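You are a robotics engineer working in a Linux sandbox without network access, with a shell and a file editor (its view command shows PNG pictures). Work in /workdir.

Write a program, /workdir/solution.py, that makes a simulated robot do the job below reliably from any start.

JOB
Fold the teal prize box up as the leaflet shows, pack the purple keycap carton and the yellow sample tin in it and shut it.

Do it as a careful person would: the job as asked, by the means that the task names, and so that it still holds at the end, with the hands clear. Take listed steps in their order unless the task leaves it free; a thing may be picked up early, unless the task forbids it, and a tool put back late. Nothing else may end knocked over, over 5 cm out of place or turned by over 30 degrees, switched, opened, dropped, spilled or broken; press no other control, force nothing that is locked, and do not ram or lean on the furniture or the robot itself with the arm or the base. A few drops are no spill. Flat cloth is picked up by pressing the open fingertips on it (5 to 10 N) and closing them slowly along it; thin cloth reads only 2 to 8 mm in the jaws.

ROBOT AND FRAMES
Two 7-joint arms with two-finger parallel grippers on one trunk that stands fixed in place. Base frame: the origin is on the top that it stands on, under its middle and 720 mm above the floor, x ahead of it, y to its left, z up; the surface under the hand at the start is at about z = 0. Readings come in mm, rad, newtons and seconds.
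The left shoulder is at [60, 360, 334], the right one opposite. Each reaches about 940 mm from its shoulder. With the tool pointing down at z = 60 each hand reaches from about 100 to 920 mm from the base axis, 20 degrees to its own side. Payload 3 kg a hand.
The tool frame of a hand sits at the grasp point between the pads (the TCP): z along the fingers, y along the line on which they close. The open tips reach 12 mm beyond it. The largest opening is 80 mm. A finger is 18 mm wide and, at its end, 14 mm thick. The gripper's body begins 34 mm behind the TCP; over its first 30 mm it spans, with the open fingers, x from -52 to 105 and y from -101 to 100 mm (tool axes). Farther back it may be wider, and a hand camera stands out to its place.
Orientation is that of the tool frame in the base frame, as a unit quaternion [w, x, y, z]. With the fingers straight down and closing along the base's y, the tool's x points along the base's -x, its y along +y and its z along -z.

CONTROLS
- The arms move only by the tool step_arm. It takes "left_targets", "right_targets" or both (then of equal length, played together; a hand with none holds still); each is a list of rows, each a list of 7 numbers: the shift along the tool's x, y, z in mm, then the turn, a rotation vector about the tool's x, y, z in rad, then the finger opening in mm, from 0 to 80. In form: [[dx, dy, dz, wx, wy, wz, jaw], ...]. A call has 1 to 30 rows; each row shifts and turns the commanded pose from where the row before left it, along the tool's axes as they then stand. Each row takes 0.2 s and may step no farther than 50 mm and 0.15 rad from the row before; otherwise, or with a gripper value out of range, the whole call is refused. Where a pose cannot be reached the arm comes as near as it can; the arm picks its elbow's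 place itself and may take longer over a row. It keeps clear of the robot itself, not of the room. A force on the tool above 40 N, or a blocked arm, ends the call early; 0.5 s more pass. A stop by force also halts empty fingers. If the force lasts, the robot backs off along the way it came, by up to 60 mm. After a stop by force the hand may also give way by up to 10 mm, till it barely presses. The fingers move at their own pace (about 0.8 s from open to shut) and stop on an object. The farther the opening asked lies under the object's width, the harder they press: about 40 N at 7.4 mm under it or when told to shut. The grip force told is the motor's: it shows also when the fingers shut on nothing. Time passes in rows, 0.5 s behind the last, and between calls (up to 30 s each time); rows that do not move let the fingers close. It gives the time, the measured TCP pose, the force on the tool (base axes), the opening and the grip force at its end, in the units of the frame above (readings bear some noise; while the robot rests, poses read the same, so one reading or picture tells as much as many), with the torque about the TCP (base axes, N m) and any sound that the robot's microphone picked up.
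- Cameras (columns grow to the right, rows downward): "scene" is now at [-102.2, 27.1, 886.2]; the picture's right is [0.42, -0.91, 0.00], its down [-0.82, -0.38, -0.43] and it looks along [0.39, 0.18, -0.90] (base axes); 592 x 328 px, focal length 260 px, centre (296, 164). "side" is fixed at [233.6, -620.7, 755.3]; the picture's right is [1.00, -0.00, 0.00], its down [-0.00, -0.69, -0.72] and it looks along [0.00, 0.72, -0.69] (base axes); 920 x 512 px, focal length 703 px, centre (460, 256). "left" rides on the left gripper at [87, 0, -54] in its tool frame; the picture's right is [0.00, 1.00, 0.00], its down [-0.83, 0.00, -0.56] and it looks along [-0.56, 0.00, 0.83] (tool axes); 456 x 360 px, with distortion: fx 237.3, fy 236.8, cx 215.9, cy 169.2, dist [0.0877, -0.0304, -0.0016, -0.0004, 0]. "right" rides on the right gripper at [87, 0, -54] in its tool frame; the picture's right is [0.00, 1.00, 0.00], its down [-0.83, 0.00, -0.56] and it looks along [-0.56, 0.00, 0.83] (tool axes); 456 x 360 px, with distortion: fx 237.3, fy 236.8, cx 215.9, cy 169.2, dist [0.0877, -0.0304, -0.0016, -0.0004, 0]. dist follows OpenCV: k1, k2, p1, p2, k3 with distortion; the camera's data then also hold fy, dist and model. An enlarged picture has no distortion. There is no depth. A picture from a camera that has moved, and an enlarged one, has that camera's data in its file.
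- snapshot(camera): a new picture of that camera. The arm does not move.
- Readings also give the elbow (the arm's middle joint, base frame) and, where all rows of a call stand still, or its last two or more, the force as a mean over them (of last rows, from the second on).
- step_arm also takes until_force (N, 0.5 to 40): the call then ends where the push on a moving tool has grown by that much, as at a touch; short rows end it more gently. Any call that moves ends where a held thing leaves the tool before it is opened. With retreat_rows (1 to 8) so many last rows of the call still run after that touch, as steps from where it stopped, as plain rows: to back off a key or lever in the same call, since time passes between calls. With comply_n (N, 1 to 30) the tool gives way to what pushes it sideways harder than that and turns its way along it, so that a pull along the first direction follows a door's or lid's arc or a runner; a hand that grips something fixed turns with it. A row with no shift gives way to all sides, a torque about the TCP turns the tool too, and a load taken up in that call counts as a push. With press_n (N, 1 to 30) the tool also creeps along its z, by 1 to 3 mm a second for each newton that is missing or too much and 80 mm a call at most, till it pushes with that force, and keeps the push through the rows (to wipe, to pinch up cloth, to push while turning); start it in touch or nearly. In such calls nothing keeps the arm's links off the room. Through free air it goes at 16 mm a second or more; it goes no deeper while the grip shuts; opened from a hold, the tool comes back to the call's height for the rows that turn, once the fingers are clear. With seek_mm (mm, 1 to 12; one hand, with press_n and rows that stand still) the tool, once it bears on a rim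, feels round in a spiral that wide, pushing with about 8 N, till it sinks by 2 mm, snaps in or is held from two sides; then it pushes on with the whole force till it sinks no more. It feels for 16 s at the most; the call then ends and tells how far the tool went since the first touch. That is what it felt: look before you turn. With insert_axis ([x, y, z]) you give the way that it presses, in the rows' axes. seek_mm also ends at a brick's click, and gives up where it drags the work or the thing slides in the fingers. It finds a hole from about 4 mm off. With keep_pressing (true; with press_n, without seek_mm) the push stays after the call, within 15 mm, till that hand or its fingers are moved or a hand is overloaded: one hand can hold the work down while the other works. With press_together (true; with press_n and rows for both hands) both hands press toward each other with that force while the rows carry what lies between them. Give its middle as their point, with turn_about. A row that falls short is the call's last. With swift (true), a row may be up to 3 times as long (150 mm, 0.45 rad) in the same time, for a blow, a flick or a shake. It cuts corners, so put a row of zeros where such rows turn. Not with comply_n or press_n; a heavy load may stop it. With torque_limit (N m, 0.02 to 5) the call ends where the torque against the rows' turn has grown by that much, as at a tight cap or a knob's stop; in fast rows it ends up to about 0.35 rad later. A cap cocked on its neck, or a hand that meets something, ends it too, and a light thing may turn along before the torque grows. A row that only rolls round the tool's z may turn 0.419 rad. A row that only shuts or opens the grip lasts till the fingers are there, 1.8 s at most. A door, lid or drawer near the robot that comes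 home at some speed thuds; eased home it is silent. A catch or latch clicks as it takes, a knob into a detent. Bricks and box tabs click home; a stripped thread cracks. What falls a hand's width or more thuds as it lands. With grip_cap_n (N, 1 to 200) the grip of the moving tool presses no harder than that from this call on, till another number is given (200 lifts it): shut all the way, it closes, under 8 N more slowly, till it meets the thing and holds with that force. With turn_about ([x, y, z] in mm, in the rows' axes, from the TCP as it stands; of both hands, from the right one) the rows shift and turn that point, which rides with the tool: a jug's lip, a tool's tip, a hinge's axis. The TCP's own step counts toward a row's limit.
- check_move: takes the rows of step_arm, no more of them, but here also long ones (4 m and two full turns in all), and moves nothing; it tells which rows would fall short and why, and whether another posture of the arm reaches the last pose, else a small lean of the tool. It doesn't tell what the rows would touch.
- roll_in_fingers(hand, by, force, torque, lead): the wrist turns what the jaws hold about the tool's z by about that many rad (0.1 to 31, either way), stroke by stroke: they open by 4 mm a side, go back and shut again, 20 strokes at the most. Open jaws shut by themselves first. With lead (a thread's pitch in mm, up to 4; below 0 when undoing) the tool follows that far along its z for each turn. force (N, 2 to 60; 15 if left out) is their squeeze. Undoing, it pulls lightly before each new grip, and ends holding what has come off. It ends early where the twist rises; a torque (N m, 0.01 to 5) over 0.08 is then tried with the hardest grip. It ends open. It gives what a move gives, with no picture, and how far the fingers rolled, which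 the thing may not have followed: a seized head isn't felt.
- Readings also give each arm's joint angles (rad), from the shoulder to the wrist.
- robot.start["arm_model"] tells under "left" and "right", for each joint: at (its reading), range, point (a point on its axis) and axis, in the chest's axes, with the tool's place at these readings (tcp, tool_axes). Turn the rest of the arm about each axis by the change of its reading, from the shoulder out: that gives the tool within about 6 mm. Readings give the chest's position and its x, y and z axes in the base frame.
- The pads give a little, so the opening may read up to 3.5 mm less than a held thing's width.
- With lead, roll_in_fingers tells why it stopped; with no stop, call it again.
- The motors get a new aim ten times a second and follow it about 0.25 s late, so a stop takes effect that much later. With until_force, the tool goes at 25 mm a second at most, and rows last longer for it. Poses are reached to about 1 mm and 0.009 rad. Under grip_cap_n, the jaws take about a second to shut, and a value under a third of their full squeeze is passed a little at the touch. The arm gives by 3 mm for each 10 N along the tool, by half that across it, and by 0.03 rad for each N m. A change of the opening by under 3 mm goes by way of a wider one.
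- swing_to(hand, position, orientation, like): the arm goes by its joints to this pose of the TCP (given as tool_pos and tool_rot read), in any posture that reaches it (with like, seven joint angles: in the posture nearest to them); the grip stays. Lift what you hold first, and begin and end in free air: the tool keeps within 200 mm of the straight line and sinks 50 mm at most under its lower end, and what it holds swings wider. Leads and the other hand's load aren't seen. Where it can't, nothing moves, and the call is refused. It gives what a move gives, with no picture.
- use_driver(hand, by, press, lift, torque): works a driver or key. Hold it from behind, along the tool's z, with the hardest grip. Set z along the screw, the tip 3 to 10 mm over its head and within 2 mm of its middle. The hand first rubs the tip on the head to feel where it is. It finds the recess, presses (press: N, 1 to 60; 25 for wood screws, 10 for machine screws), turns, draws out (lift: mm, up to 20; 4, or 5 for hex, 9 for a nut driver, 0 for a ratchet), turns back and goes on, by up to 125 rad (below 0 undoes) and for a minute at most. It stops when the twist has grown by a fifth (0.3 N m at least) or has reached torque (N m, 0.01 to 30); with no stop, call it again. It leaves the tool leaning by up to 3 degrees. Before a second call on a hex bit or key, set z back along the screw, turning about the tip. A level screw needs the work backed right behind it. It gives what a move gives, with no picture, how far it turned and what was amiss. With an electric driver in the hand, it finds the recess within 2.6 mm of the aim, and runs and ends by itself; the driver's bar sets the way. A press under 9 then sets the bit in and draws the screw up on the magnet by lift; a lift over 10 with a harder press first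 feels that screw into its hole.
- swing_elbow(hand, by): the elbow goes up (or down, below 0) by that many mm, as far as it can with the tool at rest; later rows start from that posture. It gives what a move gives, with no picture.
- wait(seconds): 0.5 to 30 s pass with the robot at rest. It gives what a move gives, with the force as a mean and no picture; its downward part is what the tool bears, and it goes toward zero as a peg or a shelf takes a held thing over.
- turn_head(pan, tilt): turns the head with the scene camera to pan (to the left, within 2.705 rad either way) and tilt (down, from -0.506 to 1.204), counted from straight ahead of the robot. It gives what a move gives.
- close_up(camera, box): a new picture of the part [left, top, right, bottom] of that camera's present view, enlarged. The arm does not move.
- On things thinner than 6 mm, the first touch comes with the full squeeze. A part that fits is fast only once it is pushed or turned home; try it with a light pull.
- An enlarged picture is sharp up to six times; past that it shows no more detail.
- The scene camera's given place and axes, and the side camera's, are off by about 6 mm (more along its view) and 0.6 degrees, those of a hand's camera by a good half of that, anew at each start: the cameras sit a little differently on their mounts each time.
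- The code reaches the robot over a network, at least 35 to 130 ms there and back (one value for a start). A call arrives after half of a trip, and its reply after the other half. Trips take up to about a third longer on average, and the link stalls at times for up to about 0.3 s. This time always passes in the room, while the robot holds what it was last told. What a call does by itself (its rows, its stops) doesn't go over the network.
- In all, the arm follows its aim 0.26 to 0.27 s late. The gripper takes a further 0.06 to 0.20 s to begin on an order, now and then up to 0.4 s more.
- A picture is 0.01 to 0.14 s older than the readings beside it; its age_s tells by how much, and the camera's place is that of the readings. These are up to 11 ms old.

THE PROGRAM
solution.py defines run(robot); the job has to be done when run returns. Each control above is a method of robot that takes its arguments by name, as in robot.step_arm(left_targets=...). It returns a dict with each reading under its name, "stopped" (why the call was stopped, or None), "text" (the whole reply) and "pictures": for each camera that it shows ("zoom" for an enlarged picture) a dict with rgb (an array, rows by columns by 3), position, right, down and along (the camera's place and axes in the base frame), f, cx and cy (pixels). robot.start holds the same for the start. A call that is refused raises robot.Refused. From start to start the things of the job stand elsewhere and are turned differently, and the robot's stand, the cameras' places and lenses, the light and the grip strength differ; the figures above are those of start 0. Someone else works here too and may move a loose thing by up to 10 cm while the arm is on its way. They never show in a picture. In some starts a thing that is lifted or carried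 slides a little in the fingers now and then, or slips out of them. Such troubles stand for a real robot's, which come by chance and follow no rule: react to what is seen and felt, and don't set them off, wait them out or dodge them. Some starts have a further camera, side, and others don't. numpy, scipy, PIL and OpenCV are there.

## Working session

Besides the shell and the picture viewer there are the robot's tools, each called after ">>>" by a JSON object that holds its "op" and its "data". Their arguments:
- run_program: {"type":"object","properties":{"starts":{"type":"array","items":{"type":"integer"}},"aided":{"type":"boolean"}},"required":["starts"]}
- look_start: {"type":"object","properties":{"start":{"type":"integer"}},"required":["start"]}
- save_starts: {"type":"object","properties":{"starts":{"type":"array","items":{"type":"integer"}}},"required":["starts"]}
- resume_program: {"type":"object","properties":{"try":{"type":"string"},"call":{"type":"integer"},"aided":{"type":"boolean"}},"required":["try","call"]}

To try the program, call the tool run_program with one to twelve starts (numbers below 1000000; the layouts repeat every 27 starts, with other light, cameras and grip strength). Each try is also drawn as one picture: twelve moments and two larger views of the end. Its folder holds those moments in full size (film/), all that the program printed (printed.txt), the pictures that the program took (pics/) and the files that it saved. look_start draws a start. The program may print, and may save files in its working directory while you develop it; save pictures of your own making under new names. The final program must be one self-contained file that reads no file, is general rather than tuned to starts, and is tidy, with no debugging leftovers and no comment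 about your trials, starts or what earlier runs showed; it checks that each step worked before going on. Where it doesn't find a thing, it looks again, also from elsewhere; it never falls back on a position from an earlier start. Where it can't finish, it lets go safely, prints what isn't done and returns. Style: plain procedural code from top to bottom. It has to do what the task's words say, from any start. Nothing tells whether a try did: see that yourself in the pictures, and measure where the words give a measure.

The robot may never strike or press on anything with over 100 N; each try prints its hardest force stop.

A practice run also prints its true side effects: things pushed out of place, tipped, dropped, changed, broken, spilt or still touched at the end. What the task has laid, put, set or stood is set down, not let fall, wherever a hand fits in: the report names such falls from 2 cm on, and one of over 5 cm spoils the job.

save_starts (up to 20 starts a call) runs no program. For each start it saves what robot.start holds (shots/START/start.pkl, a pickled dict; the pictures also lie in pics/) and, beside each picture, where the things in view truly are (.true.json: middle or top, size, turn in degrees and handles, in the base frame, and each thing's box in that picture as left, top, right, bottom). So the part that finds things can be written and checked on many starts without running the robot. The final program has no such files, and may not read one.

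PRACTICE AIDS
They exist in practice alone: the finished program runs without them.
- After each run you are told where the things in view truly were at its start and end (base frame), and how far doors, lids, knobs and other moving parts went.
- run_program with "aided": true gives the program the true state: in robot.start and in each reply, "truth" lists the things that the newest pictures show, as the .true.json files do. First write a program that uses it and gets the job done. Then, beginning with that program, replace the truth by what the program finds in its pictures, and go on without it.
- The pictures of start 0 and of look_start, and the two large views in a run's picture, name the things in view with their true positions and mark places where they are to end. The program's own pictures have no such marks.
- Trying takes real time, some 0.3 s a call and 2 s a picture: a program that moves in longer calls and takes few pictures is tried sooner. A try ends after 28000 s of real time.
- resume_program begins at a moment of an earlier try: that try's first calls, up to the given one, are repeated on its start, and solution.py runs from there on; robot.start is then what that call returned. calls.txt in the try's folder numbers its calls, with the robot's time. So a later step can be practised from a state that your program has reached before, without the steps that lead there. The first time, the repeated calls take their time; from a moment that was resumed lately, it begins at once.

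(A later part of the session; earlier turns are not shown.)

```bash
cd /workdir && cat src/f_do.py
```

```text
# ---------------------------------------------------------------- working on the box

def at(point):
    return placed(state['pose'], point)


def toward(direction):
    return pose_axes(state['pose']) @ direction


def touch(hand, shift, force=2.):
    """Move slowly until something is felt; returns where the tool then is."""
    if not move(hand, [aim(hand)[0] + shift], step=0.8, until_force=force):
        raise Trouble('the %s hand felt nothing where it should have' % hand)
    return tool_pose(hand)[0]


def take_places(plan):
    """Bring the hands over their work, and hold the card down with the holding one."""
    goals = {role['hand']: role['q'][0] for role in sorted(plan.values(), key=lambda role: -np.abs(role['q'][0] - HOME)[:2].sum())}
    travel({hand: HOME for hand in HANDS if hand not in goals} | goals)
    for role in plan.values():
        move(role['hand'], [on_box(*role['keys'][0])], role.get('jaw', 0))
    check_box(goals)
    if 'holder' not in plan:
        return
    holder = plan['holder']
    hand, (p, R) = holder['hand'], on_box(*holder['keys'][1])
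    if holder.get('pinch'):
        pinch(hand, p, R)
    else:
        if holder['arc']:
            move(hand, list(at(np.array(holder['arc']))) + [p + 8 * UP] * 2 + [p + 4 * UP])
            ang('rocked')  #D
        else:
            lower(hand, p + 4 * UP, R)
        touch(hand, -11 * UP, 4)
    stay(hand, 6, press_n=holder.get('press', 26), insert_axis=(-R[2]).tolist(), keep_pressing=True)


def pinch(hand, p, R):
    """Take a standing panel firmly between the fingers."""
    move(hand, [(p - depth * R[:, 2], R) for depth in (36, 24)])
    settle(hand)
    move(hand, [p - depth * R[:, 2] for depth in (10, 3, 0, 0)])
    move(hand, [p] * 5, 0)
    ang('pinched')  #D
    if not 1.2 < reading(hand, 'opening') < 13:
        raise Trouble('the %s hand did not get hold of the card' % hand)


def leave_places(plan):
    for name in ('worker', 'holder')[:len(plan)]:
        role = plan[name]
        hand = role['hand']
        if role.get('pinch'):
            move(hand, [aim(hand)[0]] * 2, 30)
        if role.get('arc'):
            move(hand, list(at(np.array(role['arc'][::-1]))))
        rise(hand, role['keys'][0][0][2])
        move(hand, [on_box(*role['keys'][0])])


def back_off(first=None):
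    """After a mishap, let go of the card and lift the hands clear, beginning with the one named."""
    state['aim'] = {hand: tool_pose(hand) for hand in HANDS}
    for hand in sorted(HANDS, key=lambda hand: hand != first):
        height = hover_over(state['bends'])
        if aim(hand)[0][2] < height - 10:
            try:
                if hand in free_hands() and 1 < reading(hand, 'opening') < 40:
                    stay(hand, 2, jaw=44)
                rise(hand, height)
            except Trouble:
                move(hand, [aim(hand)[0] - 30 * aim(hand)[1][:, 2]])


def feel_edge(hand, p, R, out):
    """From p beside the card, feel for its edge just over the table. Returns the tool's place there."""
    lower(hand, p + 3 * UP, R)
    p = p + 1.2 * UP
    move(hand, [p + UP, p, p - out])
    felt = touch(hand, -16 * out + UP * np.clip(p[2] - tool_pose(hand)[0][2], -0.5, 1))
    return aim(hand)[0] + UP * np.clip(TIP + 0.9 - felt[2], -1, 0.5)


def lever_up(role, rest):
    """Squeeze a panel by its edge, lead that up and let it spring back. Returns by how much the edge was felt off its place."""
    hand, part, out = role['hand'], role['part'], toward(role['out'])
    p, R = on_box(*role['keys'][1])

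    def edge_at(angle, squeeze):
        return toward(turned(part['axis'], angle) @ ((part['reach'] - squeeze) * part['out'] - 1.5 * UP))

    for attempt in range(3):
        start = feel_edge(hand, p + 2 * attempt * out, R, out) - edge_at(rest, 0)
        error = out * ((start + edge_at(0, 0) - p) @ out + 6)
        log('    edge error', error @ out)  #D
        move(hand, [start + edge_at(rest, squeeze) for squeeze in (2, 4.5, 6.5, 6.5)])
        move(hand, [start + edge_at(angle, np.interp(angle, [0, 20, 50], [6.5, 8.5, 6.5]))
                    for angle in rest + (50 - rest) * np.linspace(0.1, 1, 11) ** 1.4])
        ang('lifted')  #D
        if reading(hand, 'contact_force') @ out > 2.5:
            move(hand, [start + edge_at(angle, (angle - 50) / 4.7) for angle in np.linspace(50, 22, 6)] + [start + edge_at(22, -9)])
            ang('rest')  #D
            return error
        rest = max(rest, 4)
    raise Trouble('the fingers slip off the edge')


def fold_flat(plan):
    """Raise a flat panel, get the fingers behind it, and push it over far enough for it to stay up."""
    role = plan['worker']
    hand, part, peak, leaning = role['hand'], role['part'], role['peak'], role['keys'][3][1]
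    rest, error = state['bends'].get(role['name'], 0.), 0.

    def behind(angle, gap=0.):
        lap = np.interp(angle, [22, 60, 125, 170], [8, 15, 15, 6])
        p, R = on_box(against(part, angle, leaning, lap) + gap * part['out'], leaning)
        return p + error, R

    if rest < 25:
        rest, error = 22., lever_up(role, max(rest - 4, 0))
    else:
        lower(hand, *behind(rest, 16))
    move(hand, [behind(rest, 7), behind(rest, 2)], step=8)
    move(hand, [behind(angle, -1) for angle in np.arange(rest, 70, 4)] + [
        behind(angle) for angle in (*np.arange(max(rest, 74), peak - 18, 6), *np.linspace(peak - 15, peak, 6))])
    ang('peak')  #D
    note(state['robot'].wait(seconds=7))
    rest = 0.65 * (peak - 16) - 12
    move(hand, [behind(angle) for angle in np.linspace(peak, rest, 7)] + [behind(rest, 8)])
    move(hand, [(aim(hand)[0] + 40 * UP, on_box(*role['keys'][1])[1])])
    ang('done')  #D


def best_grip(way):
    """The hand, grip and posture that take the box farthest along a row of poses."""
    options = grips(state['bends'])
    best = (-99., None)
    for hand in free_hands():
        found = ways(hand, options, way[:1], 80).get(0)
        if found is None:
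            continue
        other = chain(OTHER[hand], HOME)[2]
        p, R = (np.array([options[i]['keys'][1][k] for i in found['choice']]) for k in (0, 1))
        spots = np.array([options[i]['spot'] for i in found['choice']])
        q, room = found['q'][:, 1], np.minimum(found['room'], ball_gap(found['balls'], other).min(-1) - 4).clip(None, ROOMY)
        for count, pose in enumerate(way[1:], 2):
            q = follow(hand, q, placed(pose, p), pose_axes(pose) @ R)
            free, balls = freedom(hand, q)
            room = np.min([room, free, ball_gap(balls, other) - 4, lookup(state['table'], placed(pose, spots)) - 20], 0)
            lifted = freedom(hand, follow(hand, q, placed(pose, p) + 70 * UP, pose_axes(pose) @ R))[0]
            score = 40 * count / len(way) + 10 * (count == len(way)) + np.minimum(room, lifted) - found['cost'] / 2
            score[np.minimum(room, lifted) < 3] = -99
            i = score.argmax()
            if score[i] > best[0]:
                best = score[i], dict(options[found['choice'][i]], hand=hand, q=found['q'][i], way=way[:count])
    if best[1] is None:
        raise Trouble('no hand can take hold of the box to slide it')
    return best[1]


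def slide(way):
    """Slide the box some way along a row of poses, by a standing panel or, while it is flat, by pressing on it."""
    flat = is_flat()
    role = best_grip(way[:6] if flat else way)
    hand, way, (p, R) = role['hand'], role['way'], role['keys'][1]
    log('SLIDE', hand, role.get('name', role['spot']), len(way), way[-1] * [1, 1, 57.3])  #D
    travel({OTHER[hand]: HOME, hand: role['q'][0]})
    move(hand, [on_box(*role['keys'][0])], role.get('jaw', 40))
    check_box([hand])
    if flat:
        lower(hand, *on_box(p + 4 * UP, R))
        touch(hand, -11 * UP)
        press = {'press_n': 15, 'insert_axis': (-R[2]).tolist()}
        stay(hand, 3, **press)
        for pose in way[1:]:
            move(hand, [(np.append(placed(pose, p)[:2], aim(hand)[0][2]), pose_axes(pose) @ R)], step=4, turn=0.03, **press)
            state['pose'] = pose
        lag = np.clip(np.degrees(way[-1, 2] - way[0, 2]), -5, 5)
        move(hand, [(aim(hand)[0], turned(UP, lag) @ aim(hand)[1])], turn=0.03, **press)
    else:
        pinch(hand, *on_box(p, R))
        poses = [(placed(pose, p + 2 * UP), pose_axes(pose) @ R) for pose in (state['pose'], *way[1:])]
        try:
            move(hand, poses + [poses[-1][0] - 2 * UP] * 2, step=25, turn=0.1)
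        finally:
            axes = aim(hand)[1] @ R.T
            state['pose'] = np.append((aim(hand)[0] - axes @ p)[:2], np.arctan2(axes[1, 0], axes[0, 0]))
        move(hand, [aim(hand)[0]] * 3, 30)
    rise(hand)
    ang('let go')  #D


def fold_ear(plan):
    """Take an ear loosely between the fingers and swing it round its crease, far enough for it to stay."""
    role = plan['worker']
    hand = role['hand']

    def arc(start, end):
        return [on_box(*on_ear(role['name'], angle, role['facing'])) for angle in np.linspace(start, end, int(abs(end - start) / 7) + 2)]

    p, R = arc(0, 0)[0]
    lower(hand, p, R)
    stay(hand, 3)
    move(hand, [p] * 4, 5.5)
    ang('forked')  #D
    move(hand, arc(0, 148))
    note(state['robot'].wait(seconds=5))
    ang('peak')  #D
    move(hand, arc(148, 86))
    move(hand, [aim(hand)[0]] * 2, 22)
    ang('done')  #D


def tip_tray(plan):
    """Tip the tray onto a wall and set it down again, which leaves that wall raised."""
    role = plan['worker']
    hand, (p, R) = role['hand'], role['keys'][1]
    pinch(hand, *on_box(p, R))
    way = [on_box(*tipped(role['name'], p, R, angle)) for angle in np.linspace(0, role['peak'], 20)]
    move(hand, way)
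    ang('tipped')  #D
    move(hand, way[:8:-1])
    if 'holder' in plan:
        rise(plan['holder']['hand'])
    move(hand, way[8::-1])
    ang('back')  #D
    stay(hand, 2, jaw=30)
    ang('done')  #D


def roll_front(plan):
    """Roll the front wall, its top and the inner wall over the ears, then pinch, press and smooth them till the tabs click."""
    role = plan['worker']
    hand, R = role['hand'], on_box(*role['keys'][1])[1]
    arc = [pusher(np.array([0, -55 + 37 * np.cos(a), 57 - 37 * np.sin(a)])) for a in np.radians(np.arange(0, 53, 4))]
    way = list(at(np.array([*role['way'], *arc, *np.linspace(arc[-1], pusher(np.array([0, -35., 12])), 6)]) + role['shift']))
    lower(hand, way[0], R)
    move(hand, [way[0] + k * (way[1] - way[0]) for k in (0.3, 0.6)])
    move(hand, way[1:])
    ang('rolled')  #D

    def astride(jaw):
        return at(np.array([0, -77.5 + jaw / 2, 12 + TIP]) + role['shift'])

    for jaw in (44, 26):
        move(hand, [astride(jaw)] * 3, jaw)
    clicks = state['clicks']
    for attempt in range(4):
        move(hand, [astride(14)] * 6, 0)
        ang('pinched')  #D
        move(hand, [astride(10)] * 5, 8)
        ang('light')  #D
        stay(hand, 12, press_n=28)
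        ang('pressed')  #D
        stay(hand, 3, jaw=26)
        move(hand, [np.append(astride(jaw)[:2], aim(hand)[0][2]) for jaw in np.repeat([10, 17, 23, 27], 4)], press_n=26)
        ang('smoothed')  #D
        move(hand, [aim(hand)[0] + 14 * UP] * 3)
        settle(hand)
        ang('done')  #D
        if state['clicks'] > clicks:
            return
        move(hand, [astride(26)] * 2, step=4)
    raise Trouble('the tabs do not click')


def free_hands():
    return [hand for hand in HANDS if not state['held'] or state['held']['hand'] != hand]


def holds_prize(hand):
    return 36 < reading(hand, 'opening') < 58


def pick_up(name, role):
    """Look at a prize from above, feel for what it lies on, and lift it."""
    hand, pose = role['hand'], state['prizes'][name]
    travel({OTHER[hand]: HOME, hand: role['q'][0]})
    (above, R), (p, _) = role['keys']
    views = []
    for higher in (0, 50):
        move(hand, [(placed(pose, above + higher * UP), pose_axes(pose) @ R)], role['jaw'])
        views.append(picture(hand))
        seen = find_prize(views, name, cells_within(pose, (90, 90)))
        trace_prize(name, seen, views)  #D
        if seen is not None:
            break
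    else:
        raise Trouble('the %s is not where it was' % name)
    seen[2] = pose[2] + wrapped(2 * (seen[2] - pose[2])) / 2
    if pose_distance(seen * [1, 1, 0.4], pose * [1, 1, 0.4]) > 30:
        raise Trouble('the %s has been moved' % name)
    p, R = placed(seen, p), pose_axes(seen) @ R
    lower(hand, p, R)
    if touch(hand, -18 * UP, 3)[2] > p[2] - 1.5:
        raise Trouble('the fingers are not beside the %s' % name)
    move(hand, [aim(hand)[0] + GRIP_HEIGHT * UP])
    stay(hand, 1, jaw=0)
    ang('gripped')  #D
    if not holds_prize(hand):
        stay(hand, 1, jaw=role['jaw'])
        raise Trouble('the %s hand did not get hold of the %s' % (hand, name))
    state['held'] = dict(role, name=name, origin=(p, R))
    move(hand, [aim(hand)[0] + 8 * UP, np.append(p[:2], above[2])], step=15)
    if not holds_prize(hand):
        raise Trouble('the %s slipped out of the fingers' % name)


def set_down(hand, p, R):
    """Lower the held prize till it rests on something near this pose, and let go."""
    if not holds_prize(hand):
        raise Trouble('the prize slipped out of the fingers')
    move(hand, [(p + 70 * UP, R)])
    move(hand, [p + 26 * UP], step=10)
    touch(hand, -36 * UP, 4)
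    ang('set down %.1f' % (aim(hand)[0][2] - p[2]))  #D
    state['held'] = None
    stay(hand, 2, jaw=reading(hand, 'opening') + 8)


def put_in(plan):
    set_down(plan['worker']['hand'], *on_box(*plan['worker']['keys'][1]))


def shut_lid(plan):
    """Push the lid over from behind, back the box up, steer the flap in from the front, and press the lid home."""
    role, rear, front = plan['worker'], plan['worker']['hand'], plan['holder']['hand']
    R, (holding, S) = role['keys'][-1][1], plan['holder']['keys'][1]
    across = holding[0] * U

    def thumb(lid, flap, down):
        return at(on_flap(lid, flap, S, down) + across)

    def lid_to(angle):
        move(rear, [at(astride_lid(angle, R))], step=2.5)
        ang('lid %d' % angle)  #D

    move(rear, list(at(np.array(role['approach']))), step=20)
    move(rear, list(at(np.array(role['way']))))
    ang(120)  #D
    if role['fresh']:
        move(rear, [at(astride_lid(36, R))], LID_JAW, step=8)
    lid_to(46)
    move(front, list(at(holding + np.array([[0, -14, 9], [0, -55, 12], [0, -55, 65]]))))
    settle(front)
    ang('off')  #D
    lid_to(63)
    flap = min(state['bends']['lid flap'], 65)
    if SABOTAGE and role['fresh']:  #D
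        lid_to(75), lid_to(88), lid_to(60)  #D
        raise Trouble('sabotage')  #D
    move(front, [thumb(63, flap - 4, 26) - depth * toward(S[:, 2]) for depth in (22, 12, 6, 0)])
    move(front, [thumb(63, angle, 26) for angle in np.linspace(flap, 104, 15)])
    ang('bent')  #D
    for lid, angle, down in ((67, 107, 32), (71, 106, 28), (76, 104, 26), (82, 100, 17)):
        move(front, [thumb(min(lid - 4, 76), angle, down)], step=3)
        lid_to(lid)
    move(front, list(aim(front)[0] + np.array([[0, -4, 0], [0, -9, 1], [0, -25, 5], [0, -25, 45]]) @ pose_axes(state['pose']).T))
    ang('let go')  #D
    lid_to(87)
    lid_to(92)
    top = at(tip_at(across + [0, -42, 57], S))
    move(front, [top + 40 * UP, top + 32 * UP])
    move(front, [top + 12 * UP], step=3)
    ang('half')  #D
    move(front, [top - 14 * UP], step=1.5, until_force=14)
    note(state['robot'].wait(seconds=6))
    ang('pressed %.1f' % (aim(front)[0] - top)[2])  #D
    move(front, [aim(front)[0] + 15 * UP, aim(front)[0] + 50 * UP])
    move(rear, [aim(rear)[0] + 5 * UP] * 4)
    move(rear, [aim(rear)[0] + (toward(V) + UP) * shift for shift in (3, 8, 25)])
    ang('clear')  #D
```

```bash
cd /workdir && cat src/g_run.py src/dbg.py src/x_sab.py; cat src/c_move.py
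```

```text
# ---------------------------------------------------------------- the job

SIDES = ['left side', 'right side']
EARS = ['left front ear', 'right front ear', 'left back ear', 'right back ear']
WINGS = ['left lid wing', 'right lid wing']
STAGES = [SIDES, EARS, ['front wall'], ['inner wall'], ['back wall'], WINGS + ['lid flap'], *[[name] for name in PRIZES], ['lid']]
ENOUGH = {**dict.fromkeys(SIDES, 70), **dict.fromkeys(EARS, 62), **dict.fromkeys(WINGS, 82),
          'front wall': 14, 'inner wall': 88, 'back wall': 7, 'lid flap': 42, 'lid': 86}


def is_done(name):
    if name in PRIZES:
        return name not in state['prizes']
    return state['bends'].get(name, 0) >= ENOUGH[name] or any(is_done(ear) for ear in EARS if PANELS[ear]['parent'] == name)


def step_for(name):
    """What a step asks of the hands, the function that does it, and the folding angles that it may end at, the expected first."""
    bends = state['bends']

    def angles(expected):
        return [{name: angle} for angle in (expected, *np.arange(0., expected + 5, 4))]

    if name in PRIZES:
        return dict(put_step(name), act=put_in, outcomes=[{}])
    if name in EARS:
        return dict(ear_step(name, bends), act=fold_ear, outcomes=angles(85))
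    if name == 'front wall':
        return dict(tip_step(name, 52, [(48, 25), (48, 12), (48, 38), (20, 25), (20, 12)], bends), act=tip_tray, outcomes=angles(23))
    if name == 'back wall':
        return dict(tip_step(name, 83, [(-42, 25), (-42, 40), (-10, 28), (-42, 10), (-10, 12), (25, 28), (25, 12)], bends),
                    act=tip_tray, outcomes=angles(21))
    if name == 'inner wall':
        shut = dict.fromkeys(LOCKED, 90.)
        sprung = [{**shut, **bends, 'front wall': front, 'wall top': 0.55 * bend, name: 0.45 * bend}
                  for front in np.arange(10., 90, 8) for bend in np.arange(0., 151, 15)]
        return dict(roll_step(bends), act=roll_front, outcomes=[shut | {name: 80.}, *sprung], latched=[shut])
    if name == 'lid':
        ajar = [{'back wall': 89., name: lid, 'lid flap': 85.} for lid in (93., 84., 76.)]
        ajar += [{'back wall': back, name: lid, 'lid flap': 60.} for back in np.arange(20., 91, 10) for lid in np.arange(0., 81, 10)]
        return dict(lid_step(bends), act=shut_lid, outcomes=[*ajar, {}])
    peak, rest = (143, 81) if name in SIDES else (168, 94) if name in WINGS else (108, 57)
    return dict(flat_step(name, peak, bends), act=fold_flat, outcomes=angles(rest))


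def rate(name, step, poses):
    """Scores and plans for a step at these poses of the box; no panel that it raises may lie under the robot's stand."""
    rim = step.get('raised', rim_points({**state['bends'], name: state['bends'].get(name, 0) + 15}))
    rim = placed(poses, rim[rim[:, 2] > 4])
    free = np.nonzero(np.where(rim[..., 2] > 240, lookup(state['space'], rim) - 35, lookup(state['stand'], rim)).min(-1) > -4)[0]
    found = dict(zip(free, assignments(step, poses[free]))) if len(free) else {}
    return [found.get(i, (-99., None)) for i in range(len(poses))]


def choose_place(steps, shunned):
    """A pose of the grid that is easy to get to and serves these steps well, and the best of their scores there.

    If a quick search finds none that is good, the likeliest poses are gone through one by one.
    """
    effort, before, room = pose_graph(state['bends'])
    poses = POSES.reshape(-1, 3)
    price = effort / (50 if is_flat() else 150) + np.clip(20 - room, 0, None) / 3
    for pose in shunned:
        price[pose_distance(poses, pose) < 45] += 8
    free = np.nonzero((room > 3) & np.isfinite(effort))[0]
    free = free[np.argsort(price[free] / 2 - state['random'].gumbel(size=len(free)))]
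    scores = np.full((len(steps), len(poses)), -99.)

    def values():
        return scores.max(0) + 4 * (scores > 12).sum(0) - price

    def good_enough():
        return scores[:, values().argmax()].max() > 14

    for batch in np.split(free, [400, 1000, 2000, 3500, 5000])[:-1]:
        if len(batch) and not good_enough():
            scores[:, batch] = [[score for score, plan in rate(name, step, poses[batch])] for name, step in steps.items()]
    likely = np.minimum(scores, HALF_WAY + 2) - price / 2 + state['random'].gumbel(0, 1.5, scores.shape)
    for k, i in zip(*np.unravel_index(np.argsort(-likely.ravel())[:90], scores.shape)):
        if scores[k, i] > -99 and not good_enough():
            scores[k, i] = rate(*list(steps.items())[k], poses[[i]])[0][0]
    best = np.where(scores.max(0) > -10, values(), -np.inf).argmax()
    if scores[:, best].max() <= -10:
        raise Trouble('there is no place where the arms could work on the box')
    log('PLACE', poses[best] * [1, 1, 57.3], 'score %.0f effort %.0f room %.0f free %d good %d' % (scores[:, best].max(), effort[best], room[best], len(free), (scores > 0).sum()))  #D
    return best, scores[:, best].max()


def carry_out(name, step, plan):
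    """Try a step once, then look at what came of it."""
    clicks = state['clicks']
    try:
        if name in PRIZES and not state['held']:
            pick_up(name, step['pick'])
        take_places(plan)
        step['act'](plan)
        leave_places(plan)
    except Trouble as why:
        print('%s: %s' % (name, why))
        back_off(plan['worker']['hand'])
    views = [picture(role['hand']) for role in plan.values()]
    views = see_box(state['clicks'] > clicks and step.get('latched') or step['outcomes'], views)
    if state['held'] and not holds_prize(state['held']['hand']):
        state['held'] = None
    if name in PRIZES and not state['held']:
        state['prizes'][name] = pose = see_prize(name, views)
        if (np.abs((pose - state['pose']) * [1, 1, 0] @ pose_axes(state['pose']))[:2] < [75, 60]).all():
            del state['prizes'][name]
        update_map()


def undone():
    """The steps that are still to do, stage by stage."""
    stages = [[name for name in names if not is_done(name)] for names in STAGES]
    return [names for names in stages if names]


def work_through():
    """Do the steps of a stage in whichever order suits. Where the arms cannot get at any of them, slide the box first."""
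    tries, goal, wanted, failed, shunned = Counter(), None, 10., [], []
    for turn in range(100):
        if not undone():
            return
        steps = {name: step_for(name) for name in undone()[0] if tries[name] < 5}
        if not steps:
            break
        for name, step in steps.items():
            for option in step['worker'] + step.get('holder', []):
                option['cost'] = option.get('cost', 0) + state['random'].normal(0, 3 * min(tries[name], 2))
        rated = {name: rate(name, step, state['pose'][None])[0] for name, step in steps.items()}
        name = max(rated, key=lambda name: rated[name][0])
        score, plan = rated[name]
        score -= 8 * sum(pose_distance(pose, state['pose']) < 45 for pose in failed[1:])
        if goal is not None and pose_distance(POSES.reshape(-1, 3)[goal], state['pose']) < 15:
            goal, wanted, shunned = None, wanted - 6, shunned + [state['pose']]
        if score < wanted and goal is None:
            goal, best = choose_place(steps, failed[1:] + shunned[1:])
            wanted = min(best - 3, (4 if is_flat() else 12) - 3 * len(shunned))
        if plan and score >= wanted:
            trace_plan(name, score, plan)  #D
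            tries[name] += 1
            carry_out(name, steps[name], plan)
            goal, wanted, failed, shunned = None, 10., [] if is_done(name) else failed + [state['pose']], []
            continue
        start = state['pose']
        try:
            slide(way_to(goal, pose_graph(state['bends'])[1]))
        except Trouble as why:
            print('sliding the box: %s' % why)
            back_off()
            start = None
        see_box()
        if start is None or pose_distance(start, state['pose']) < 10:
            goal, wanted, shunned = None, wanted - 6, shunned + 2 * [POSES.reshape(-1, 3)[goal]]
    raise Trouble('a step would not work')


def give_up():
    """Put back a prize that is still in the hand, and get the arms out of the way."""
    back_off()
    held = state['held']
    if held:
        travel({OTHER[held['hand']]: HOME, held['hand']: held['q'][0]})
        set_down(held['hand'], *held['origin'])
        rise(held['hand'])
    park()


def run(robot):
    state.update(robot=robot, random=np.random.default_rng(0), clicks=0, held=None, pose=np.zeros(3), bends={},
                 prizes=dict.fromkeys(PRIZES), heights=np.zeros(SHAPE[:2]), mounts=np.zeros((3, 6)), whites=np.ones((3, 3), 'f4'))
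    note(robot.start)
    state['aim'] = {hand: tool_pose(hand) for hand in HANDS}
    state['jaw'] = dict.fromkeys(HANDS, 80.)
    state['passed'], state['refused'] = ({hand: [] for hand in HANDS} for _ in range(2))
    try:
        survey()
        work_through()
        print('The box is folded, packed and shut.')
    except Trouble as why:
        print('Not finished, since %s. Not done: %s.' % (why, ', '.join(sum(undone(), []))))
        try:
            give_up()
        except Trouble as why:
            print('The arms could not be put away, since %s.' % why)


# ---- debugging layer
import time, pickle, builtins
np.set_printoptions(precision=1, suppress=True, linewidth=200)
LOG = open('log.txt', 'w')
FULL = open('full.txt', 'w')
TRUE = {}
SPLIT = 5
SABOTAGE = False
def log(*a): builtins.print(*a, file=LOG, flush=True)
def print(*a): log('PRINT', *a); builtins.print(*a)
def absorb(reply):
    for t in reply.get('truth') or []: TRUE[t['name'].replace('teal prize box', '').strip()] = t
_note = note
def note(reply):
    builtins.print(reply['text'], '\n', file=FULL, flush=True)
    absorb(reply)
    return _note(reply)
_view_of = view_of
def view_of(camera, reply):
    absorb(reply); state['npic'] = state.get('npic', 0) + 1
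    return dict(_view_of(camera, reply), raw=(camera, {'pictures': reply['pictures']}, {k: v for k, v in state['reply'].items() if 'joint a' in k or 'opening' in k}))
def true_bends():
    return {n: t['now'] for n, t in TRUE.items() if 'now' in t}
def true_pose():
    b = TRUE['']; return np.array([b['centre'][0], b['centre'][1], np.radians(b['yaw'])])
def short(n): return ''.join(w[0] for w in n.split()).upper()
def angles():
    if '' not in TRUE: return ''
    return ' '.join(f"{short(n)}={a:.0f}" for n, a in sorted(true_bends().items()) if abs(a) > 0.4) + ' @' + str([TRUE[''].get(k) for k in ('centre', 'yaw', 'tilt')]).replace('.0', '')
def trace_move(hand, p, reply):
    B = pose_axes(state.get('pose', np.zeros(3))).T; m = tool_pose(hand)[0]; c = state.get('pose', np.zeros(3)) * [1, 1, 0]
    extra = [l[:130] for l in reply['text'].split('\n') if l and not l.startswith(('left_', 'right_', 'chest', 'head', 't:', 'stopped', 'stops so', 'left joints', 'right joints')) and 'changed by as' not in l]
    stop = 'STOP ' + str(reply['stopped'])[11:70] if reply['stopped'] else ''
    log(f"  t{reply['t']:.0f} {hand[0]}", B @ (m - c), 'e', B @ (m - p), 'F', B @ reading(hand, 'contact_force'), 'j', reply[hand + '_opening'], stop, extra or '')
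def trace_swing(hand, q, reply):
    d = np.abs(joints(hand) - q).max()
    log(f"  t{reply['t']:.0f} {hand[0]} swing dq {d:.2f} e", tool_pose(hand)[0] - aim(hand)[0], reply['stopped'] or '')
def ang(text=''): log('    >', text, angles(), state['reply'].get('sound') or '')
def pose_error(pose, true):
    return np.append(((pose - true) * [1, 1, 0] @ pose_axes(true))[:2], np.degrees(wrapped(pose[2] - true[2])))
def dump(kind, views, **more):
    state['ndump'] = state.get('ndump', 0) + 1
    pickle.dump(dict(kind=kind, raw=[v['raw'] for v in views], true=dict(TRUE), **{k: state[k] for k in ('pose', 'bends', 'mounts', 'whites')},
                     heights=state['heights'].astype('f2'), **more), open('look%03d.pkl' % state['ndump'], 'wb'))
    return state['ndump']
def trace_look(kind, fit, views, outcome=None):
    err = pose_error(fit['pose'], true_pose()) if '' in TRUE else ''
    log('LOOK', dump(kind, views, outcome=outcome), kind, 'pic', state['npic'], 'share %.2f len %d' % (fit['share'], fit['length']), 'moved', pose_error(fit['pose'], state['pose']), 'err', err,
        {short(n): (round(float(a)), round(float(fit['bends'][n])), true_bends().get(n)) for n, a in (outcome or {}).items()} or '')
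def trace_prize(name, seen, views):
    t = TRUE.get(name); err = pose_error(seen, np.array([*t['centre'][:2], np.radians(t['yaw'])])) if t and seen is not None else seen
    log('PRIZE', dump(name, views), name, 'score %.2f' % state.get('score', 0), 'err', err)
def trace_plan(name, score, plan):
    log('PLAN', name, round(score), 't', state['reply']['t'], state['pose'] * [1, 1, 57.3], {r: (plan[r]['hand'], plan[r]['spot'].round(), plan[r]['keys'][1][1][:, 0], plan[r]['keys'][1][1][:, 2]) for r in plan})
def trace_route(case):
    log('NOROUTE', case[0], [q.round(2).tolist() for q in case[1:]])
    pickle.dump((case, {k: state.get(k) for k in ('pose', 'bends', 'heights', 'table top', 'prizes', 'board')}), open('route%d.pkl' % (time.time() * 100 % 1e7), 'wb'))
SABOTAGE = True


# ---------------------------------------------------------------- moving

def note(reply):
    state['reply'] = reply
    state['clicks'] += reply['text'].count('click')
    return reply


def reading(hand, name):
    return np.array(state['reply'][hand + '_' + name], float)


def tool_pose(hand):
    return reading(hand, 'tool_pos'), Rotation.from_quat(np.roll(reading(hand, 'tool_rot'), -1)).as_matrix()


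def aim(hand):
    return state['aim'][hand]


def stepped(poses, step, turn):
    """Fill in a list of tool poses so that no step is longer than given."""
    path = [poses[0]]
    for (p0, R0), (p1, R1) in zip(poses, poses[1:]):
        twist = Rotation.from_matrix(R0.T @ R1).as_rotvec()
        count = int(max(np.linalg.norm(p1 - p0) / step, np.linalg.norm(twist) / turn) + 0.999) or 1
        path += [(p0 + (p1 - p0) * k, R0 @ Rotation.from_rotvec(twist * k).as_matrix())
                 for k in np.arange(1, count + 1) / count]
    return path


def move(hand, way, jaw=None, step=40., turn=0.13, **manner):
    """Move through positions or poses (position, axes). Returns True if a touch ended the move; fails on other stops."""
    poses = [aim(hand)]
    for goal in way:
        poses.append(goal if isinstance(goal, tuple) else (goal, poses[-1][1]))
    path = stepped(poses, step, turn)
    if jaw is not None:
        state['jaw'][hand] = float(jaw)
    while len(path) > 1:
        part = path[:31]
        rows = [[*(R0.T @ (p1 - p0)).tolist(), *Rotation.from_matrix(R0.T @ R1).as_rotvec().tolist(), state['jaw'][hand]]
                for (p0, R0), (p1, R1) in zip(part, part[1:])]
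        reply = note(state['robot'].step_arm(**{hand + '_targets': rows}, **manner))
        why = str(reply['stopped'] or '')
        row = int((re.findall(r'row (\d+)', why) or [len(rows)])[0])
        seen = state['aim'][hand] = tool_pose(hand)
        if 'left the tool' in why:
            path = stepped([seen] + (path[row + 1:] or path[-1:]), step, turn)
        elif 'until_force' in manner and 'line' in why:
            (p0, R), (p1, _) = part[row - 1:row + 1]
            line = (p1 - p0) / max(np.linalg.norm(p1 - p0), 1e-6)
            state['aim'][hand] = p0 + line * ((seen[0] - p0) @ line), R
            trace_move(hand, aim(hand)[0], reply)  #D
            return True
        elif 'until_force' in manner and 'passed its limit' in why:
            trace_move(hand, seen[0], reply)  #D
            return True
        elif why or 'out of reach' in reply['text']:
            trace_move(hand, seen[0], reply)  #D
            raise Trouble('the %s hand was stopped or fell short' % hand)
        else:
            p, R = part[-1]
            state['aim'][hand] = np.append(p[:2], seen[0][2]) if 'press_n' in manner else p, R
            path = path[30:]
        trace_move(hand, aim(hand)[0], reply)  #D
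    return False


def stay(hand, rows, **manner):
    move(hand, [aim(hand)[0]] * rows, **manner)


def settle(hand):
    """In free air the hand is where it was told to be; take that up again if the count has drifted."""
    p, R = tool_pose(hand)
    if np.linalg.norm(p - aim(hand)[0]) > 1.6:
        state['aim'][hand] = p, aim(hand)[1]


def lower(hand, p, R, jaw=None):
    """Come down onto a pose from above, slowing down toward the end."""
    move(hand, [(p + 32 * UP, R), p + 20 * UP], jaw)
    settle(hand)
    move(hand, [p + 10 * UP, p + 3 * UP, p])


def rise(hand, height=None):
    """Lift the hand straight up. The first step is long enough to take any pressure off at once."""
    p = aim(hand)[0]
    top = np.append(p[:2], max(HOVER if height is None else height, p[2] + 30))
    move(hand, [p + 25 * UP, top])
    settle(hand)
    if aim(hand)[0][2] < top[2] - 4:
        move(hand, [top])


def swing(hand, q):
    """Go to a posture by the joints. Returns False if the robot refuses."""
    robot = state['robot']
    p, R = chain(hand, q)[:2]
    try:
        reply = note(robot.swing_to(hand=hand, position=p.tolist(), like=q.tolist(),
                                    orientation=np.roll(Rotation.from_matrix(R).as_quat(), 1).tolist()))
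    except robot.Refused as why:  #D
        log('  REFUSED swing', hand, q.round(2).tolist(), joints(OTHER[hand]).tolist(), why)  #D
        state['refused'][hand].append(q)  #D
        return False  #D
    except robot.Refused:
        state['refused'][hand].append(q)
        return False
    state['aim'][hand] = p, R
    state['passed'][hand].append(q)
    trace_swing(hand, q, reply)  #D
    if reply['stopped'] or np.linalg.norm(tool_pose(hand)[0] - p) > 6:
        state['aim'][hand] = tool_pose(hand)
        raise Trouble('the %s arm did not get to its place' % hand)
    return True
```

```bash
cd /workdir && cat src/e_steps.py
```

```text
# ---------------------------------------------------------------- what each step asks of the two hands

U, V = np.eye(3)[:2]
HOLD_JAW = 76.
LEAN = 20.
LID_JAW = 56.
ROLL_JAW = 58.
SLIP = 4.
GRIP_HEIGHT = 6.
HOLDS = [(lean, shift, skew) for lean in (0, 10, -10, 20, -20, 30, -30, -38, -45) for shift in (0, 14, -14, 26, -26)
         for skew in (0, 13, -13, 26, -26)]
SLANTS = [turned(UP, facing) @ tool(U, lean * U) @ turned(U, roll)
          for facing in range(0, 360, 45) for lean in range(-45, 46, 15) for roll in (0, 18, -18)]


def hovering(p, R, height=None):
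    return np.append(p[:2], max(height or HOVER, p[2] + 45)), R


def about(name, point, angle):
    """A point turned about a wall's crease, the way that the wall folds."""
    part = PANELS[name]
    return part['hinge'] + turned(part['axis'], angle) @ (point - part['hinge'])


def leaning_to(away, leans):
    return [tool(sign * away, away * lean) for sign in (1, -1) for lean in leans]


def holder_options(spots, axes, bends, jaw=HOLD_JAW, cost=0.):
    """Ways to press the card onto the table with the fingertips, at these spots and with these tool axes.

    Once the back wall is creased, the lid stands in the air: the fingers rock it down, and the tray rises meanwhile.
    """
    options, height = [], hover_over(bends)
    for spot in spots:
        raised = bends.get('back wall', 0.) * (spot[1] > 77)
        F, t = panel_frames(bends)['lid' if raised else 'floor']
        walls, spot = (rim_points(bends) - t) @ F, spot + 3 * UP
        for R in axes:
            p = tip_at(spot, R, jaw)
            if body_gap(p, R, walls, jaw) > 2 and body_gap(tip_at(spot, F.T @ R, jaw), F.T @ R, walls) > -8:
                contact = spot + (p - tip_at(spot, R, jaw, V)) * V
                arc = [p + about('back wall', contact, angle) - contact for angle in np.arange(raised + 10, 5, -5)] if raised else []
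                options.append({'keys': [hovering((arc + [p])[0], R, height), (p, R)], 'spot': spot, 'arc': arc, 'jaw': jaw,
                                'cost': cost + np.degrees(np.arccos(-R[2, 2] * 0.9999)) / 6})
    return options


def hover_over(bends):
    return max(HOVER, rim_points(bends)[:, 2].max() + 35)


def against(part, angle, R, lap):
    """Tool position that puts the closed fingertips behind a panel that stands at this angle, lap below its edge."""
    out = part['out']
    lean = np.degrees(np.arcsin(-R[:, 2] @ out))
    ray, back = (turned(part['axis'], angle) @ d for d in (out, -UP))
    edge = part['hinge'] + part['reach'] * ray + 1.5 * back
    corner = edge + lap * (R[:, 2] if angle < 90 - lean else -ray)
    half = PAD[::-1] @ np.abs(part['axis'] @ R[:, :2])
    corner = corner + back * max(0, 2 * half * np.sin(np.radians(angle + lean - 180)))
    return corner - TIP * R[:, 2] + half * np.cross(part['axis'], R[:, 2])


def flat_step(name, peak, bends):
    """Lift a flat panel by its edge and push it over. Its neighbour is held down well inside its far edge, or it would tip."""
    part = PANELS[name]
    out, side = part['out'], part['axis']
    middle = part['hinge'] * [1, 1, 0] + (16 * V if 'wing' in name else 0)
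    part = dict(part, hinge=middle + 1.5 * UP)
    far = middle + out * ((PANELS[part['parent']]['outline'] - middle) @ out).min()

    def steady(options):
        corners = [option['keys'][1][0] + tip_corners(option['keys'][1][1], option['jaw']) for option in options]
        levers = [((each[each[:, 2] < 4] - far) @ out).max() for each in corners]
        return [dict(option, cost=option['cost'] + max(36 - lever, 0) / 3) for option, lever in zip(options, levers) if lever > 21]

    usual = holder_options([far + out * d for d in (14, 30, 44, 62)], leaning_to(-out, (0, 15, 28, 42)), bends)
    spare = holder_options([far + out * d + shift * side for d in (22, 40) for shift in (0, 30, -30)], SLANTS, bends, 0., 6.)
    workers = []
    for facing in (out, -out):
        upright, leaning = tool(facing), tool(facing, out * LEAN)
        p = tip_at(middle + out * (part['reach'] + 6), upright, toward=-out)
        keys = [hovering(p, upright, hover_over(bends)), (p, upright), (against(part, 50, upright, 0) - 5 * out, upright), (against(part, 25, leaning, 10), leaning),
                (against(part, peak, leaning, 15), leaning)]
        workers.append({'keys': keys, 'spot': middle - 70 * out, 'name': name, 'out': out, 'part': part, 'peak': peak})
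    return {'holder': steady(usual), 'spare holder': steady(spare), 'worker': workers}


def far_holders(bends, toward):
    """Ways to hold the sheet by its lid end (toward 1) or its front end (toward -1)."""
    options = []
    for v in ((150, 200, 250) if toward > 0 else (-150, -172)):
        options += holder_options([v * V], leaning_to(toward * V, (0, 15, 30)), bends)
        for sign in (1, -1):
            for u in (0, 55) if toward > 0 else ():
                options += holder_options([max(v, 185) * V + sign * u * U], leaning_to(sign * U, (0, 25)), bends)
    return options


def on_ear(name, angle, facing, side=83.):
    """Tool pose that has an ear between the fingers when it stands at this angle."""
    ear = PANELS[name]
    wall = PANELS[ear['parent']]
    F, t = panel_frames({ear['parent']: side, name: angle})[name]
    x, z = facing * ear['out'], -wall['out']
    return F @ (131 * wall['out'] + 114 * ear['out'] + 1.5 * UP) + t, F @ np.column_stack([x, np.cross(z, x), z])


def ear_step(name, bends):
    workers = []
    for facing in (1, -1):
        keys = [on_ear(name, angle, facing) for angle in (0, 45, 90, 148, 90)]
        workers.append({'keys': [hovering(*keys[0]), *keys, hovering(*keys[-1])], 'spot': np.zeros(3), 'name': name,
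                        'facing': facing, 'jaw': 44})
    return {'holder': far_holders(bends, -PANELS[name]['out'][1]), 'worker': workers}


def tipped(name, p, R, angle):
    """A tool pose that rides with the tray as it tips onto a wall."""
    return about(name, p, -angle), turned(PANELS[name]['axis'], -angle) @ R


def tip_step(name, peak, grips, bends):
    """One hand holds the tray by a side and tips it over the crease of its front or back wall, which the table then bends.

    The front wall is too short for that, so the other hand holds it down.
    """
    out, walls = PANELS[name]['out'], rim_points(bends)
    swept = np.array([about(name, point, -angle) for point in walls for angle in (5, peak / 2, peak)])
    step = {'worker': [], 'raised': np.vstack([swept[::4], rim_points({name: 15})])}
    for cost, (v, lean) in enumerate(grips):
        for sign in (1, -1):
            for facing in (V, -V):
                p, R = np.array([sign * 89.5, v, 47.]), tool(facing, -lean * out)
                keys = [tipped(name, p, R, angle) for angle in np.linspace(0, peak, 4)]
                if body_gap(p, R, walls) > 2 and body_gap(*keys[-1], PANELS[name]['rim']) > 12:
                    step['worker'].append({'keys': [hovering(p, R), *keys], 'spot': 130 * out, 'jaw': 44, 'name': name, 'peak': peak, 'cost': cost})
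    if name == 'front wall':
        step['holder'] = [option for option in holder_options([-118 * V], leaning_to(-V, (18, 24, 32, 42)), bends, 10.)
                          if body_gap(*option['keys'][1], swept) > 0]
    return step


def behind_inner_wall(front, inner):
    """Where a fingertip's corner pushes on the inner wall when the front wall and the inner wall stand at these angles to the table."""
    F, t = panel_frames({'front wall': front, 'wall top': 0.7 * (inner - front), 'inner wall': 0.3 * (inner - front)})['inner wall']
    along = np.interp(inner, [80, 100, 120, 165], [48.7, 33.7, 33.7, 52])
    return F @ [0, -136.3 - along, 0] + t - np.interp(inner, [80, 100], [15, 0]) * UP


def pusher(corner):
    """Tool position that puts the outer corner of the open hand's leading finger at a point."""
    return corner + TIP * UP - (PAD[1] + ROLL_JAW / 2) * V


def roll_step(bends):
    """One hand holds a side upright by pinching it, while the other rolls the front wall up and the inner wall over the ears."""
    front, bend = bends['front wall'] - 6, bends.get('wall top', 0) + bends.get('inner wall', 0)
    way = [(angle, angle + bend + min(angle - front, 28) / 2) for angle in np.arange(front, 90, 3.5)]
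    way += [(90, inner) for inner in np.arange(way[-1][1] + 3, 183, 3)]
    way = [pusher(behind_inner_wall(front, min(inner, 180))) for front, inner in way]
    way = [way[0] - 12 * V + 8 * UP * (front + bend > 120), *way]
    workers, holders = [], []
    for facing in (1, -1):
        for sign in (1, -1):
            R = tool(facing * U)
            keys = [(p + sign * 60 * U, R) for p in (way[0], way[len(way) // 2], way[-1], np.array([0, -73, 22]))]
            workers.append({'keys': [hovering(*keys[0], hover_over(bends) - 20), *keys, hovering(*keys[-1])],
                            'spot': sign * 45 * U - 55 * V, 'jaw': ROLL_JAW, 'shift': sign * 60 * U, 'way': way})
            for lean in (0, 15, 30):
                p, R = np.array([sign * 89.5, 54, 45.]), tool(facing * V, lean * V)
                holders.append({'keys': [hovering(p, R), (p, R)], 'spot': np.zeros(3), 'pinch': True, 'jaw': 44, 'press': 20, 'cost': lean / 6})
    return {'holder': holders, 'worker': workers}


def on_prize(bottom, facing, lean, shift, skew):
    """Tool pose on a prize whose length lies along v, gripped this far from its middle toward the camera."""
    R = turned(UP, skew) @ tool(facing * V, facing * lean * V)
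    return tip_at(bottom + facing * shift * V + GRIP_HEIGHT * UP, R), R


def best_pick(name, holds, least):
    """The best way for a hand to take a prize with one of these holds, if it scores enough."""
    pose = state['prizes'][name]
    tops = np.vstack([CELLS[cells_within(other, PRIZES[each]['size'])] + 24 * UP for each, other in state['prizes'].items()])
    options = []
    for lean, shift, skew in holds:
        for facing in (1, -1):
            p, R = on_prize(7 * UP, facing, lean, shift, skew)
            if body_gap(placed(pose, p), pose_axes(pose) @ R, tops) > 8:
                options.append({'keys': [(p + 62 * UP, R), (p, R)], 'spot': np.zeros(3), 'hold': (lean, shift, skew),
                                'jaw': 80 if skew else 70, 'cost': abs(lean) / 2.5 + abs(shift) / 6 + abs(skew) / 2})
    update_map(with_prizes=False)
    score, plan = assignments({'worker': options}, pose[None])[0]
    update_map()
    return plan['worker'] if score > least else None


def box_places(name, hold):
    walls = rim_points(state['bends'])
    poses = [on_prize(np.array([PRIZES[name]['across'], 0, 3.]), facing, *hold) for facing in (1, -1)]
    return [{'keys': [(p + 105 * UP, R), (p, R)], 'spot': np.zeros(3)} for p, R in poses
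            if not hold[2] and min(body_gap(p + lift * UP, R, walls) for lift in (10, 25, 40)) > 0]


def table_places(name, hold):
    spots = POSES[::2, ::2, ::4].reshape(-1, 3) - state['pose'] * UP
    flat = spots * [1, 1, 0]
    room = np.min([lookup(state['ground'], flat), lookup(state['table'], flat), lookup(state['space'], flat + 150 * UP) - 90,
                   lookup(signed_distance(cells_under_box()), flat) - 15], 0)
    spots[:, :2] = ((flat - state['pose'] * [1, 1, 0]) @ pose_axes(state['pose']))[:, :2]
    cost = np.linalg.norm((flat - state['prizes'][name])[:, :2], axis=1) / 60 + np.clip(90 - room, 0, None)
    p, R = on_prize(np.zeros(3), 1, *hold)
    return [{'keys': [(placed(spots[i], p + 105 * UP), pose_axes(spots[i]) @ R), (placed(spots[i], p), pose_axes(spots[i]) @ R)],
             'spot': np.zeros(3), 'cost': cost[i] - cost.min()} for i in np.argsort(cost)[:150]]


def put_step(name):
    """Putting a prize into the box. If no grip that suits the box gets at it, it is first put on a free spot of the table."""
    pick = state['held'] or best_pick(name, [hold for hold in HOLDS if box_places(name, hold)], 5) or best_pick(name, HOLDS, -50)
    if not pick:
        raise Trouble('no hand can get at the %s' % name)
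    return {'worker': box_places(name, pick['hold']) or table_places(name, pick['hold']), 'hands': (pick['hand'],), 'pick': pick}


def on_lid(back, lid, R, lap):
    """Tool position that puts the closed fingertips behind the lid, lap from its front edge, at these folding angles."""
    part = PANELS['lid']
    return against(dict(part, hinge=about('back wall', part['hinge'], back)), back + lid, R, lap)


def astride_lid(lid, R):
    """Tool position with one open finger behind the back wall and the other on the lid, which stands at this angle."""
    across = np.cross(R[:, 2], U) * np.sign(np.cross(R[:, 2], U)[2])
    middle = (78 + SLIP) * V + LID_JAW / 2 * across * V
    edges = middle + np.outer([LID_JAW / 2, LID_JAW / 2 + PAD[1]], across)
    heights = 54.6 + (76.5 - edges[:, 1]) / np.tan(np.radians(lid)) + 1.5 / np.sin(np.radians(lid))
    return middle + UP * (heights - edges[:, 2]).max() - TIP * R[:, 2]


def on_flap(lid, flap, R, down):
    """Tool position that puts the fingertips' upper edge on the outside of the flap, this far down from its crease."""
    F, t = panel_frames({'back wall': 90, 'lid': lid, 'lid flap': flap})['lid flap']
    return F @ [0, 272.7 + down, 0] + t - TIP * R[:, 2] + PAD[0] * R[:, 0] + SLIP * V


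def lid_step(bends):
    """One hand holds the front wall down and then steers the flap, while the other pushes the lid over.

    A lid whose own crease is still flat is raised by its edge. One that has been bent before stands up, and is met from behind.
    """
    workers, holders, raised, fresh = [], [], bends['back wall'], bends.get('lid', 0) < 15
    for facing in (U, -U):
        R = tool(facing, 36 * V)

        def behind(total):
            back = np.interp(total, [raised, max(raised + 1, 85), 115], [raised, max(raised, 77), 89])
            return on_lid(back, total - back, R, np.interp(total, [60, 100], [10, 30]))

        if fresh:
            approach = [behind(raised) + 25 * V + 30 * UP, behind(raised) + 14 * V, behind(raised) + 6 * V]
            way = [behind(total) for total in np.linspace(raised, 120, 25)]
        else:
            approach = [astride_lid(44, R) + (rim_points(bends)[:, 1].max() - 5) * V]
            way = list(np.linspace(approach[0], astride_lid(44, R), 25))
        keys = [(p, R) for p in (way[0], way[-2], astride_lid(92, R))]
        workers.append({'keys': [hovering(approach[0], R, hover_over(bends)), *keys], 'spot': np.zeros(3),
                        'jaw': 0 if fresh else LID_JAW, 'approach': approach, 'way': way, 'fresh': fresh})
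    R = tool(-V, -36 * V)
    for u in (0, 22, -22):
        p = tip_at(np.array([u, -66, 55.]), R, 56, V)
        holders.append({'keys': [hovering(p, R), (p, R), (on_flap(60, 55, R, 28) + u * U, R)], 'spot': np.zeros(3), 'arc': [],
                        'jaw': 56, 'press': 14, 'cost': abs(u) / 10})
    return {'holder': holders, 'worker': workers}


# ---------------------------------------------------------------- where the box can go

def pose_distance(a, b):
    return np.sqrt(((a - b)[..., :2] ** 2).sum(-1) + (200 * wrapped((a - b)[..., 2])) ** 2)


def box_room(least, bends):
    """Gap between the box and the things around, the robot's stand and the table's edge."""
    rim = rim_points(bends)
    return np.min([least(state['ground'], rim), least(state['table'], PANELS['floor']['outline'] * 0.6 + 25 * V),
                   least(state['stand'], np.vstack([rim[rim[:, 2] > 4][::2], np.zeros(3)]))], 0)


def room_at(poses, bends):
    return box_room(lambda field, points: lookup(field, placed(poses, points)).min(-1), bends)


def grips(bends, tilts=(0, 24, -24)):
    """Ways to pinch a panel that stands up, as a handle to slide the box by."""
    walls = rim_points(bends)
    options = []
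    for name, shifts in (('left side', (0, 40, -40)), ('right side', (0, 40, -40)), ('left lid wing', (15,)),
                         ('right lid wing', (15,)), ('lid flap', (0, 45, -45)), ('front wall', (0, 50, -50))):
        if not 70 <= bends.get(name, 0) < 125 or name == 'front wall' and not is_done('inner wall'):
            continue
        part, (F, t) = PANELS[name], panel_frames({name: max(bends[name], 90)})[name]
        lean = -part['out'] * max(bends[name] - 90, 0)
        for shift in shifts:
            point = part['hinge'] + part['out'] * (part['reach'] - 9) + shift * np.abs(part['axis'])
            p = F @ point + t + (3.4 * V if name == 'front wall' else 0)
            for facing, tilt in [(sign * part['axis'], tilt) for sign in (1, -1) for tilt in tilts]:
                R = tool(facing, lean) @ turned(V, tilt)
                if body_gap(p, R, walls) > 2:
                    options.append({'keys': [hovering(p, R), (p, R)], 'spot': np.zeros(3), 'name': name,
                                    'cost': abs(shift) / 20 + abs(tilt) / 4 + 4 * ('lid' in name)})
    return options or pressing_grips(bends)


def is_flat():
    return 'name' not in grips(state['bends'])[0]


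def pressing_grips(bends):
    """Ways to drag the flat sheet by pressing on one of its small panels, which turn best under the fingers."""
    options = []
    for u, v, jaw, cost in ((99, 203, 76, 0), (116, 102, 26, 8), (116, -102, 26, 8), (116, 0, 76, 20)):
        for spot in [np.array([sign * u, v, 3.]) for sign, word in ((1, 'right'), (-1, 'left')) if bends.get(word + ' side', 0) < 10]:
            for facing, lean in ((U, 0), (-U, 0), (U, 20), (-U, 20), (U, -25), (-U, -25)):
                R = tool(facing, facing * lean)
                p = tip_at(spot, R, jaw)
                options.append({'keys': [hovering(p, R), (p, R)], 'spot': spot, 'jaw': jaw, 'cost': cost + abs(lean) / 8})
    return options


def pose_graph(bends):
    """Effort of sliding the box from its pose to each pose of the grid, the way back from each, and the room there."""
    room = box_room(least_over_grid, bends)
    reach = (np.hypot(CELLS[..., 0] - SHOULDER[0], np.abs(CELLS[..., 1]) + SHOULDER[1]) - 200) / 5
    handles = [np.minimum(least_over_grid(state['space'][..., 9] - 36, p + BALLS[6][2:9, :3] * [1, 1, 0] @ R.T),
                          least_over_grid(reach, p[None])) for p, R in (option['keys'][1] for option in grips(bends, (0,)))]
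    price = 1 + np.clip(20 - room, 0, None) ** 2 / 40 + 3 * np.clip(4 - room, 0, None) + np.clip(12 - np.max(handles, 0), 0, None)
    index = np.arange(room.size).reshape(room.shape)
    least = min(room_at(state['pose'], bends), 0) - 15
    links = []
    for shift in np.argwhere(np.ones((3, 3, 3)))[14:] - 1:
        target = np.roll(index, -shift, (0, 1, 2))
        inside = (np.abs(POSES.reshape(-1, 3)[target] - POSES)[..., :2].max(-1) < 30) & (np.minimum(room, room.flat[target]) > least)
        length = np.linalg.norm(shift * [20, 20, 35])
        links.append((length * (price + price.flat[target])[inside] / 2, index[inside], target[inside]))
    apart = pose_distance(POSES, state['pose'])
    near = apart < 42
    links.append((apart[near] * price[near] + 1e-3, np.full(near.sum(), room.size), index[near]))
    weight, a, b = map(np.concatenate, zip(*links))
    graph = sparse.csr_matrix((weight, (a, b)), shape=(room.size + 1,) * 2)
    effort, before = csgraph.dijkstra(graph, directed=False, indices=room.size, return_predecessors=True)
    return effort[:-1], before[:-1], room.ravel()


def way_to(goal, before):
    """A smoothed row of poses from the box's pose to a pose of the grid."""
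    way = []
    while goal < len(before):
        way.insert(0, POSES.reshape(-1, 3)[goal])
        goal = before[goal]
    way = np.array([state['pose'], *way])
    way[:, 2] = np.unwrap(way[:, 2])
    way[1:-1] = (way[:-2] + 2 * way[1:-1] + way[2:]) / 4
    return way
```

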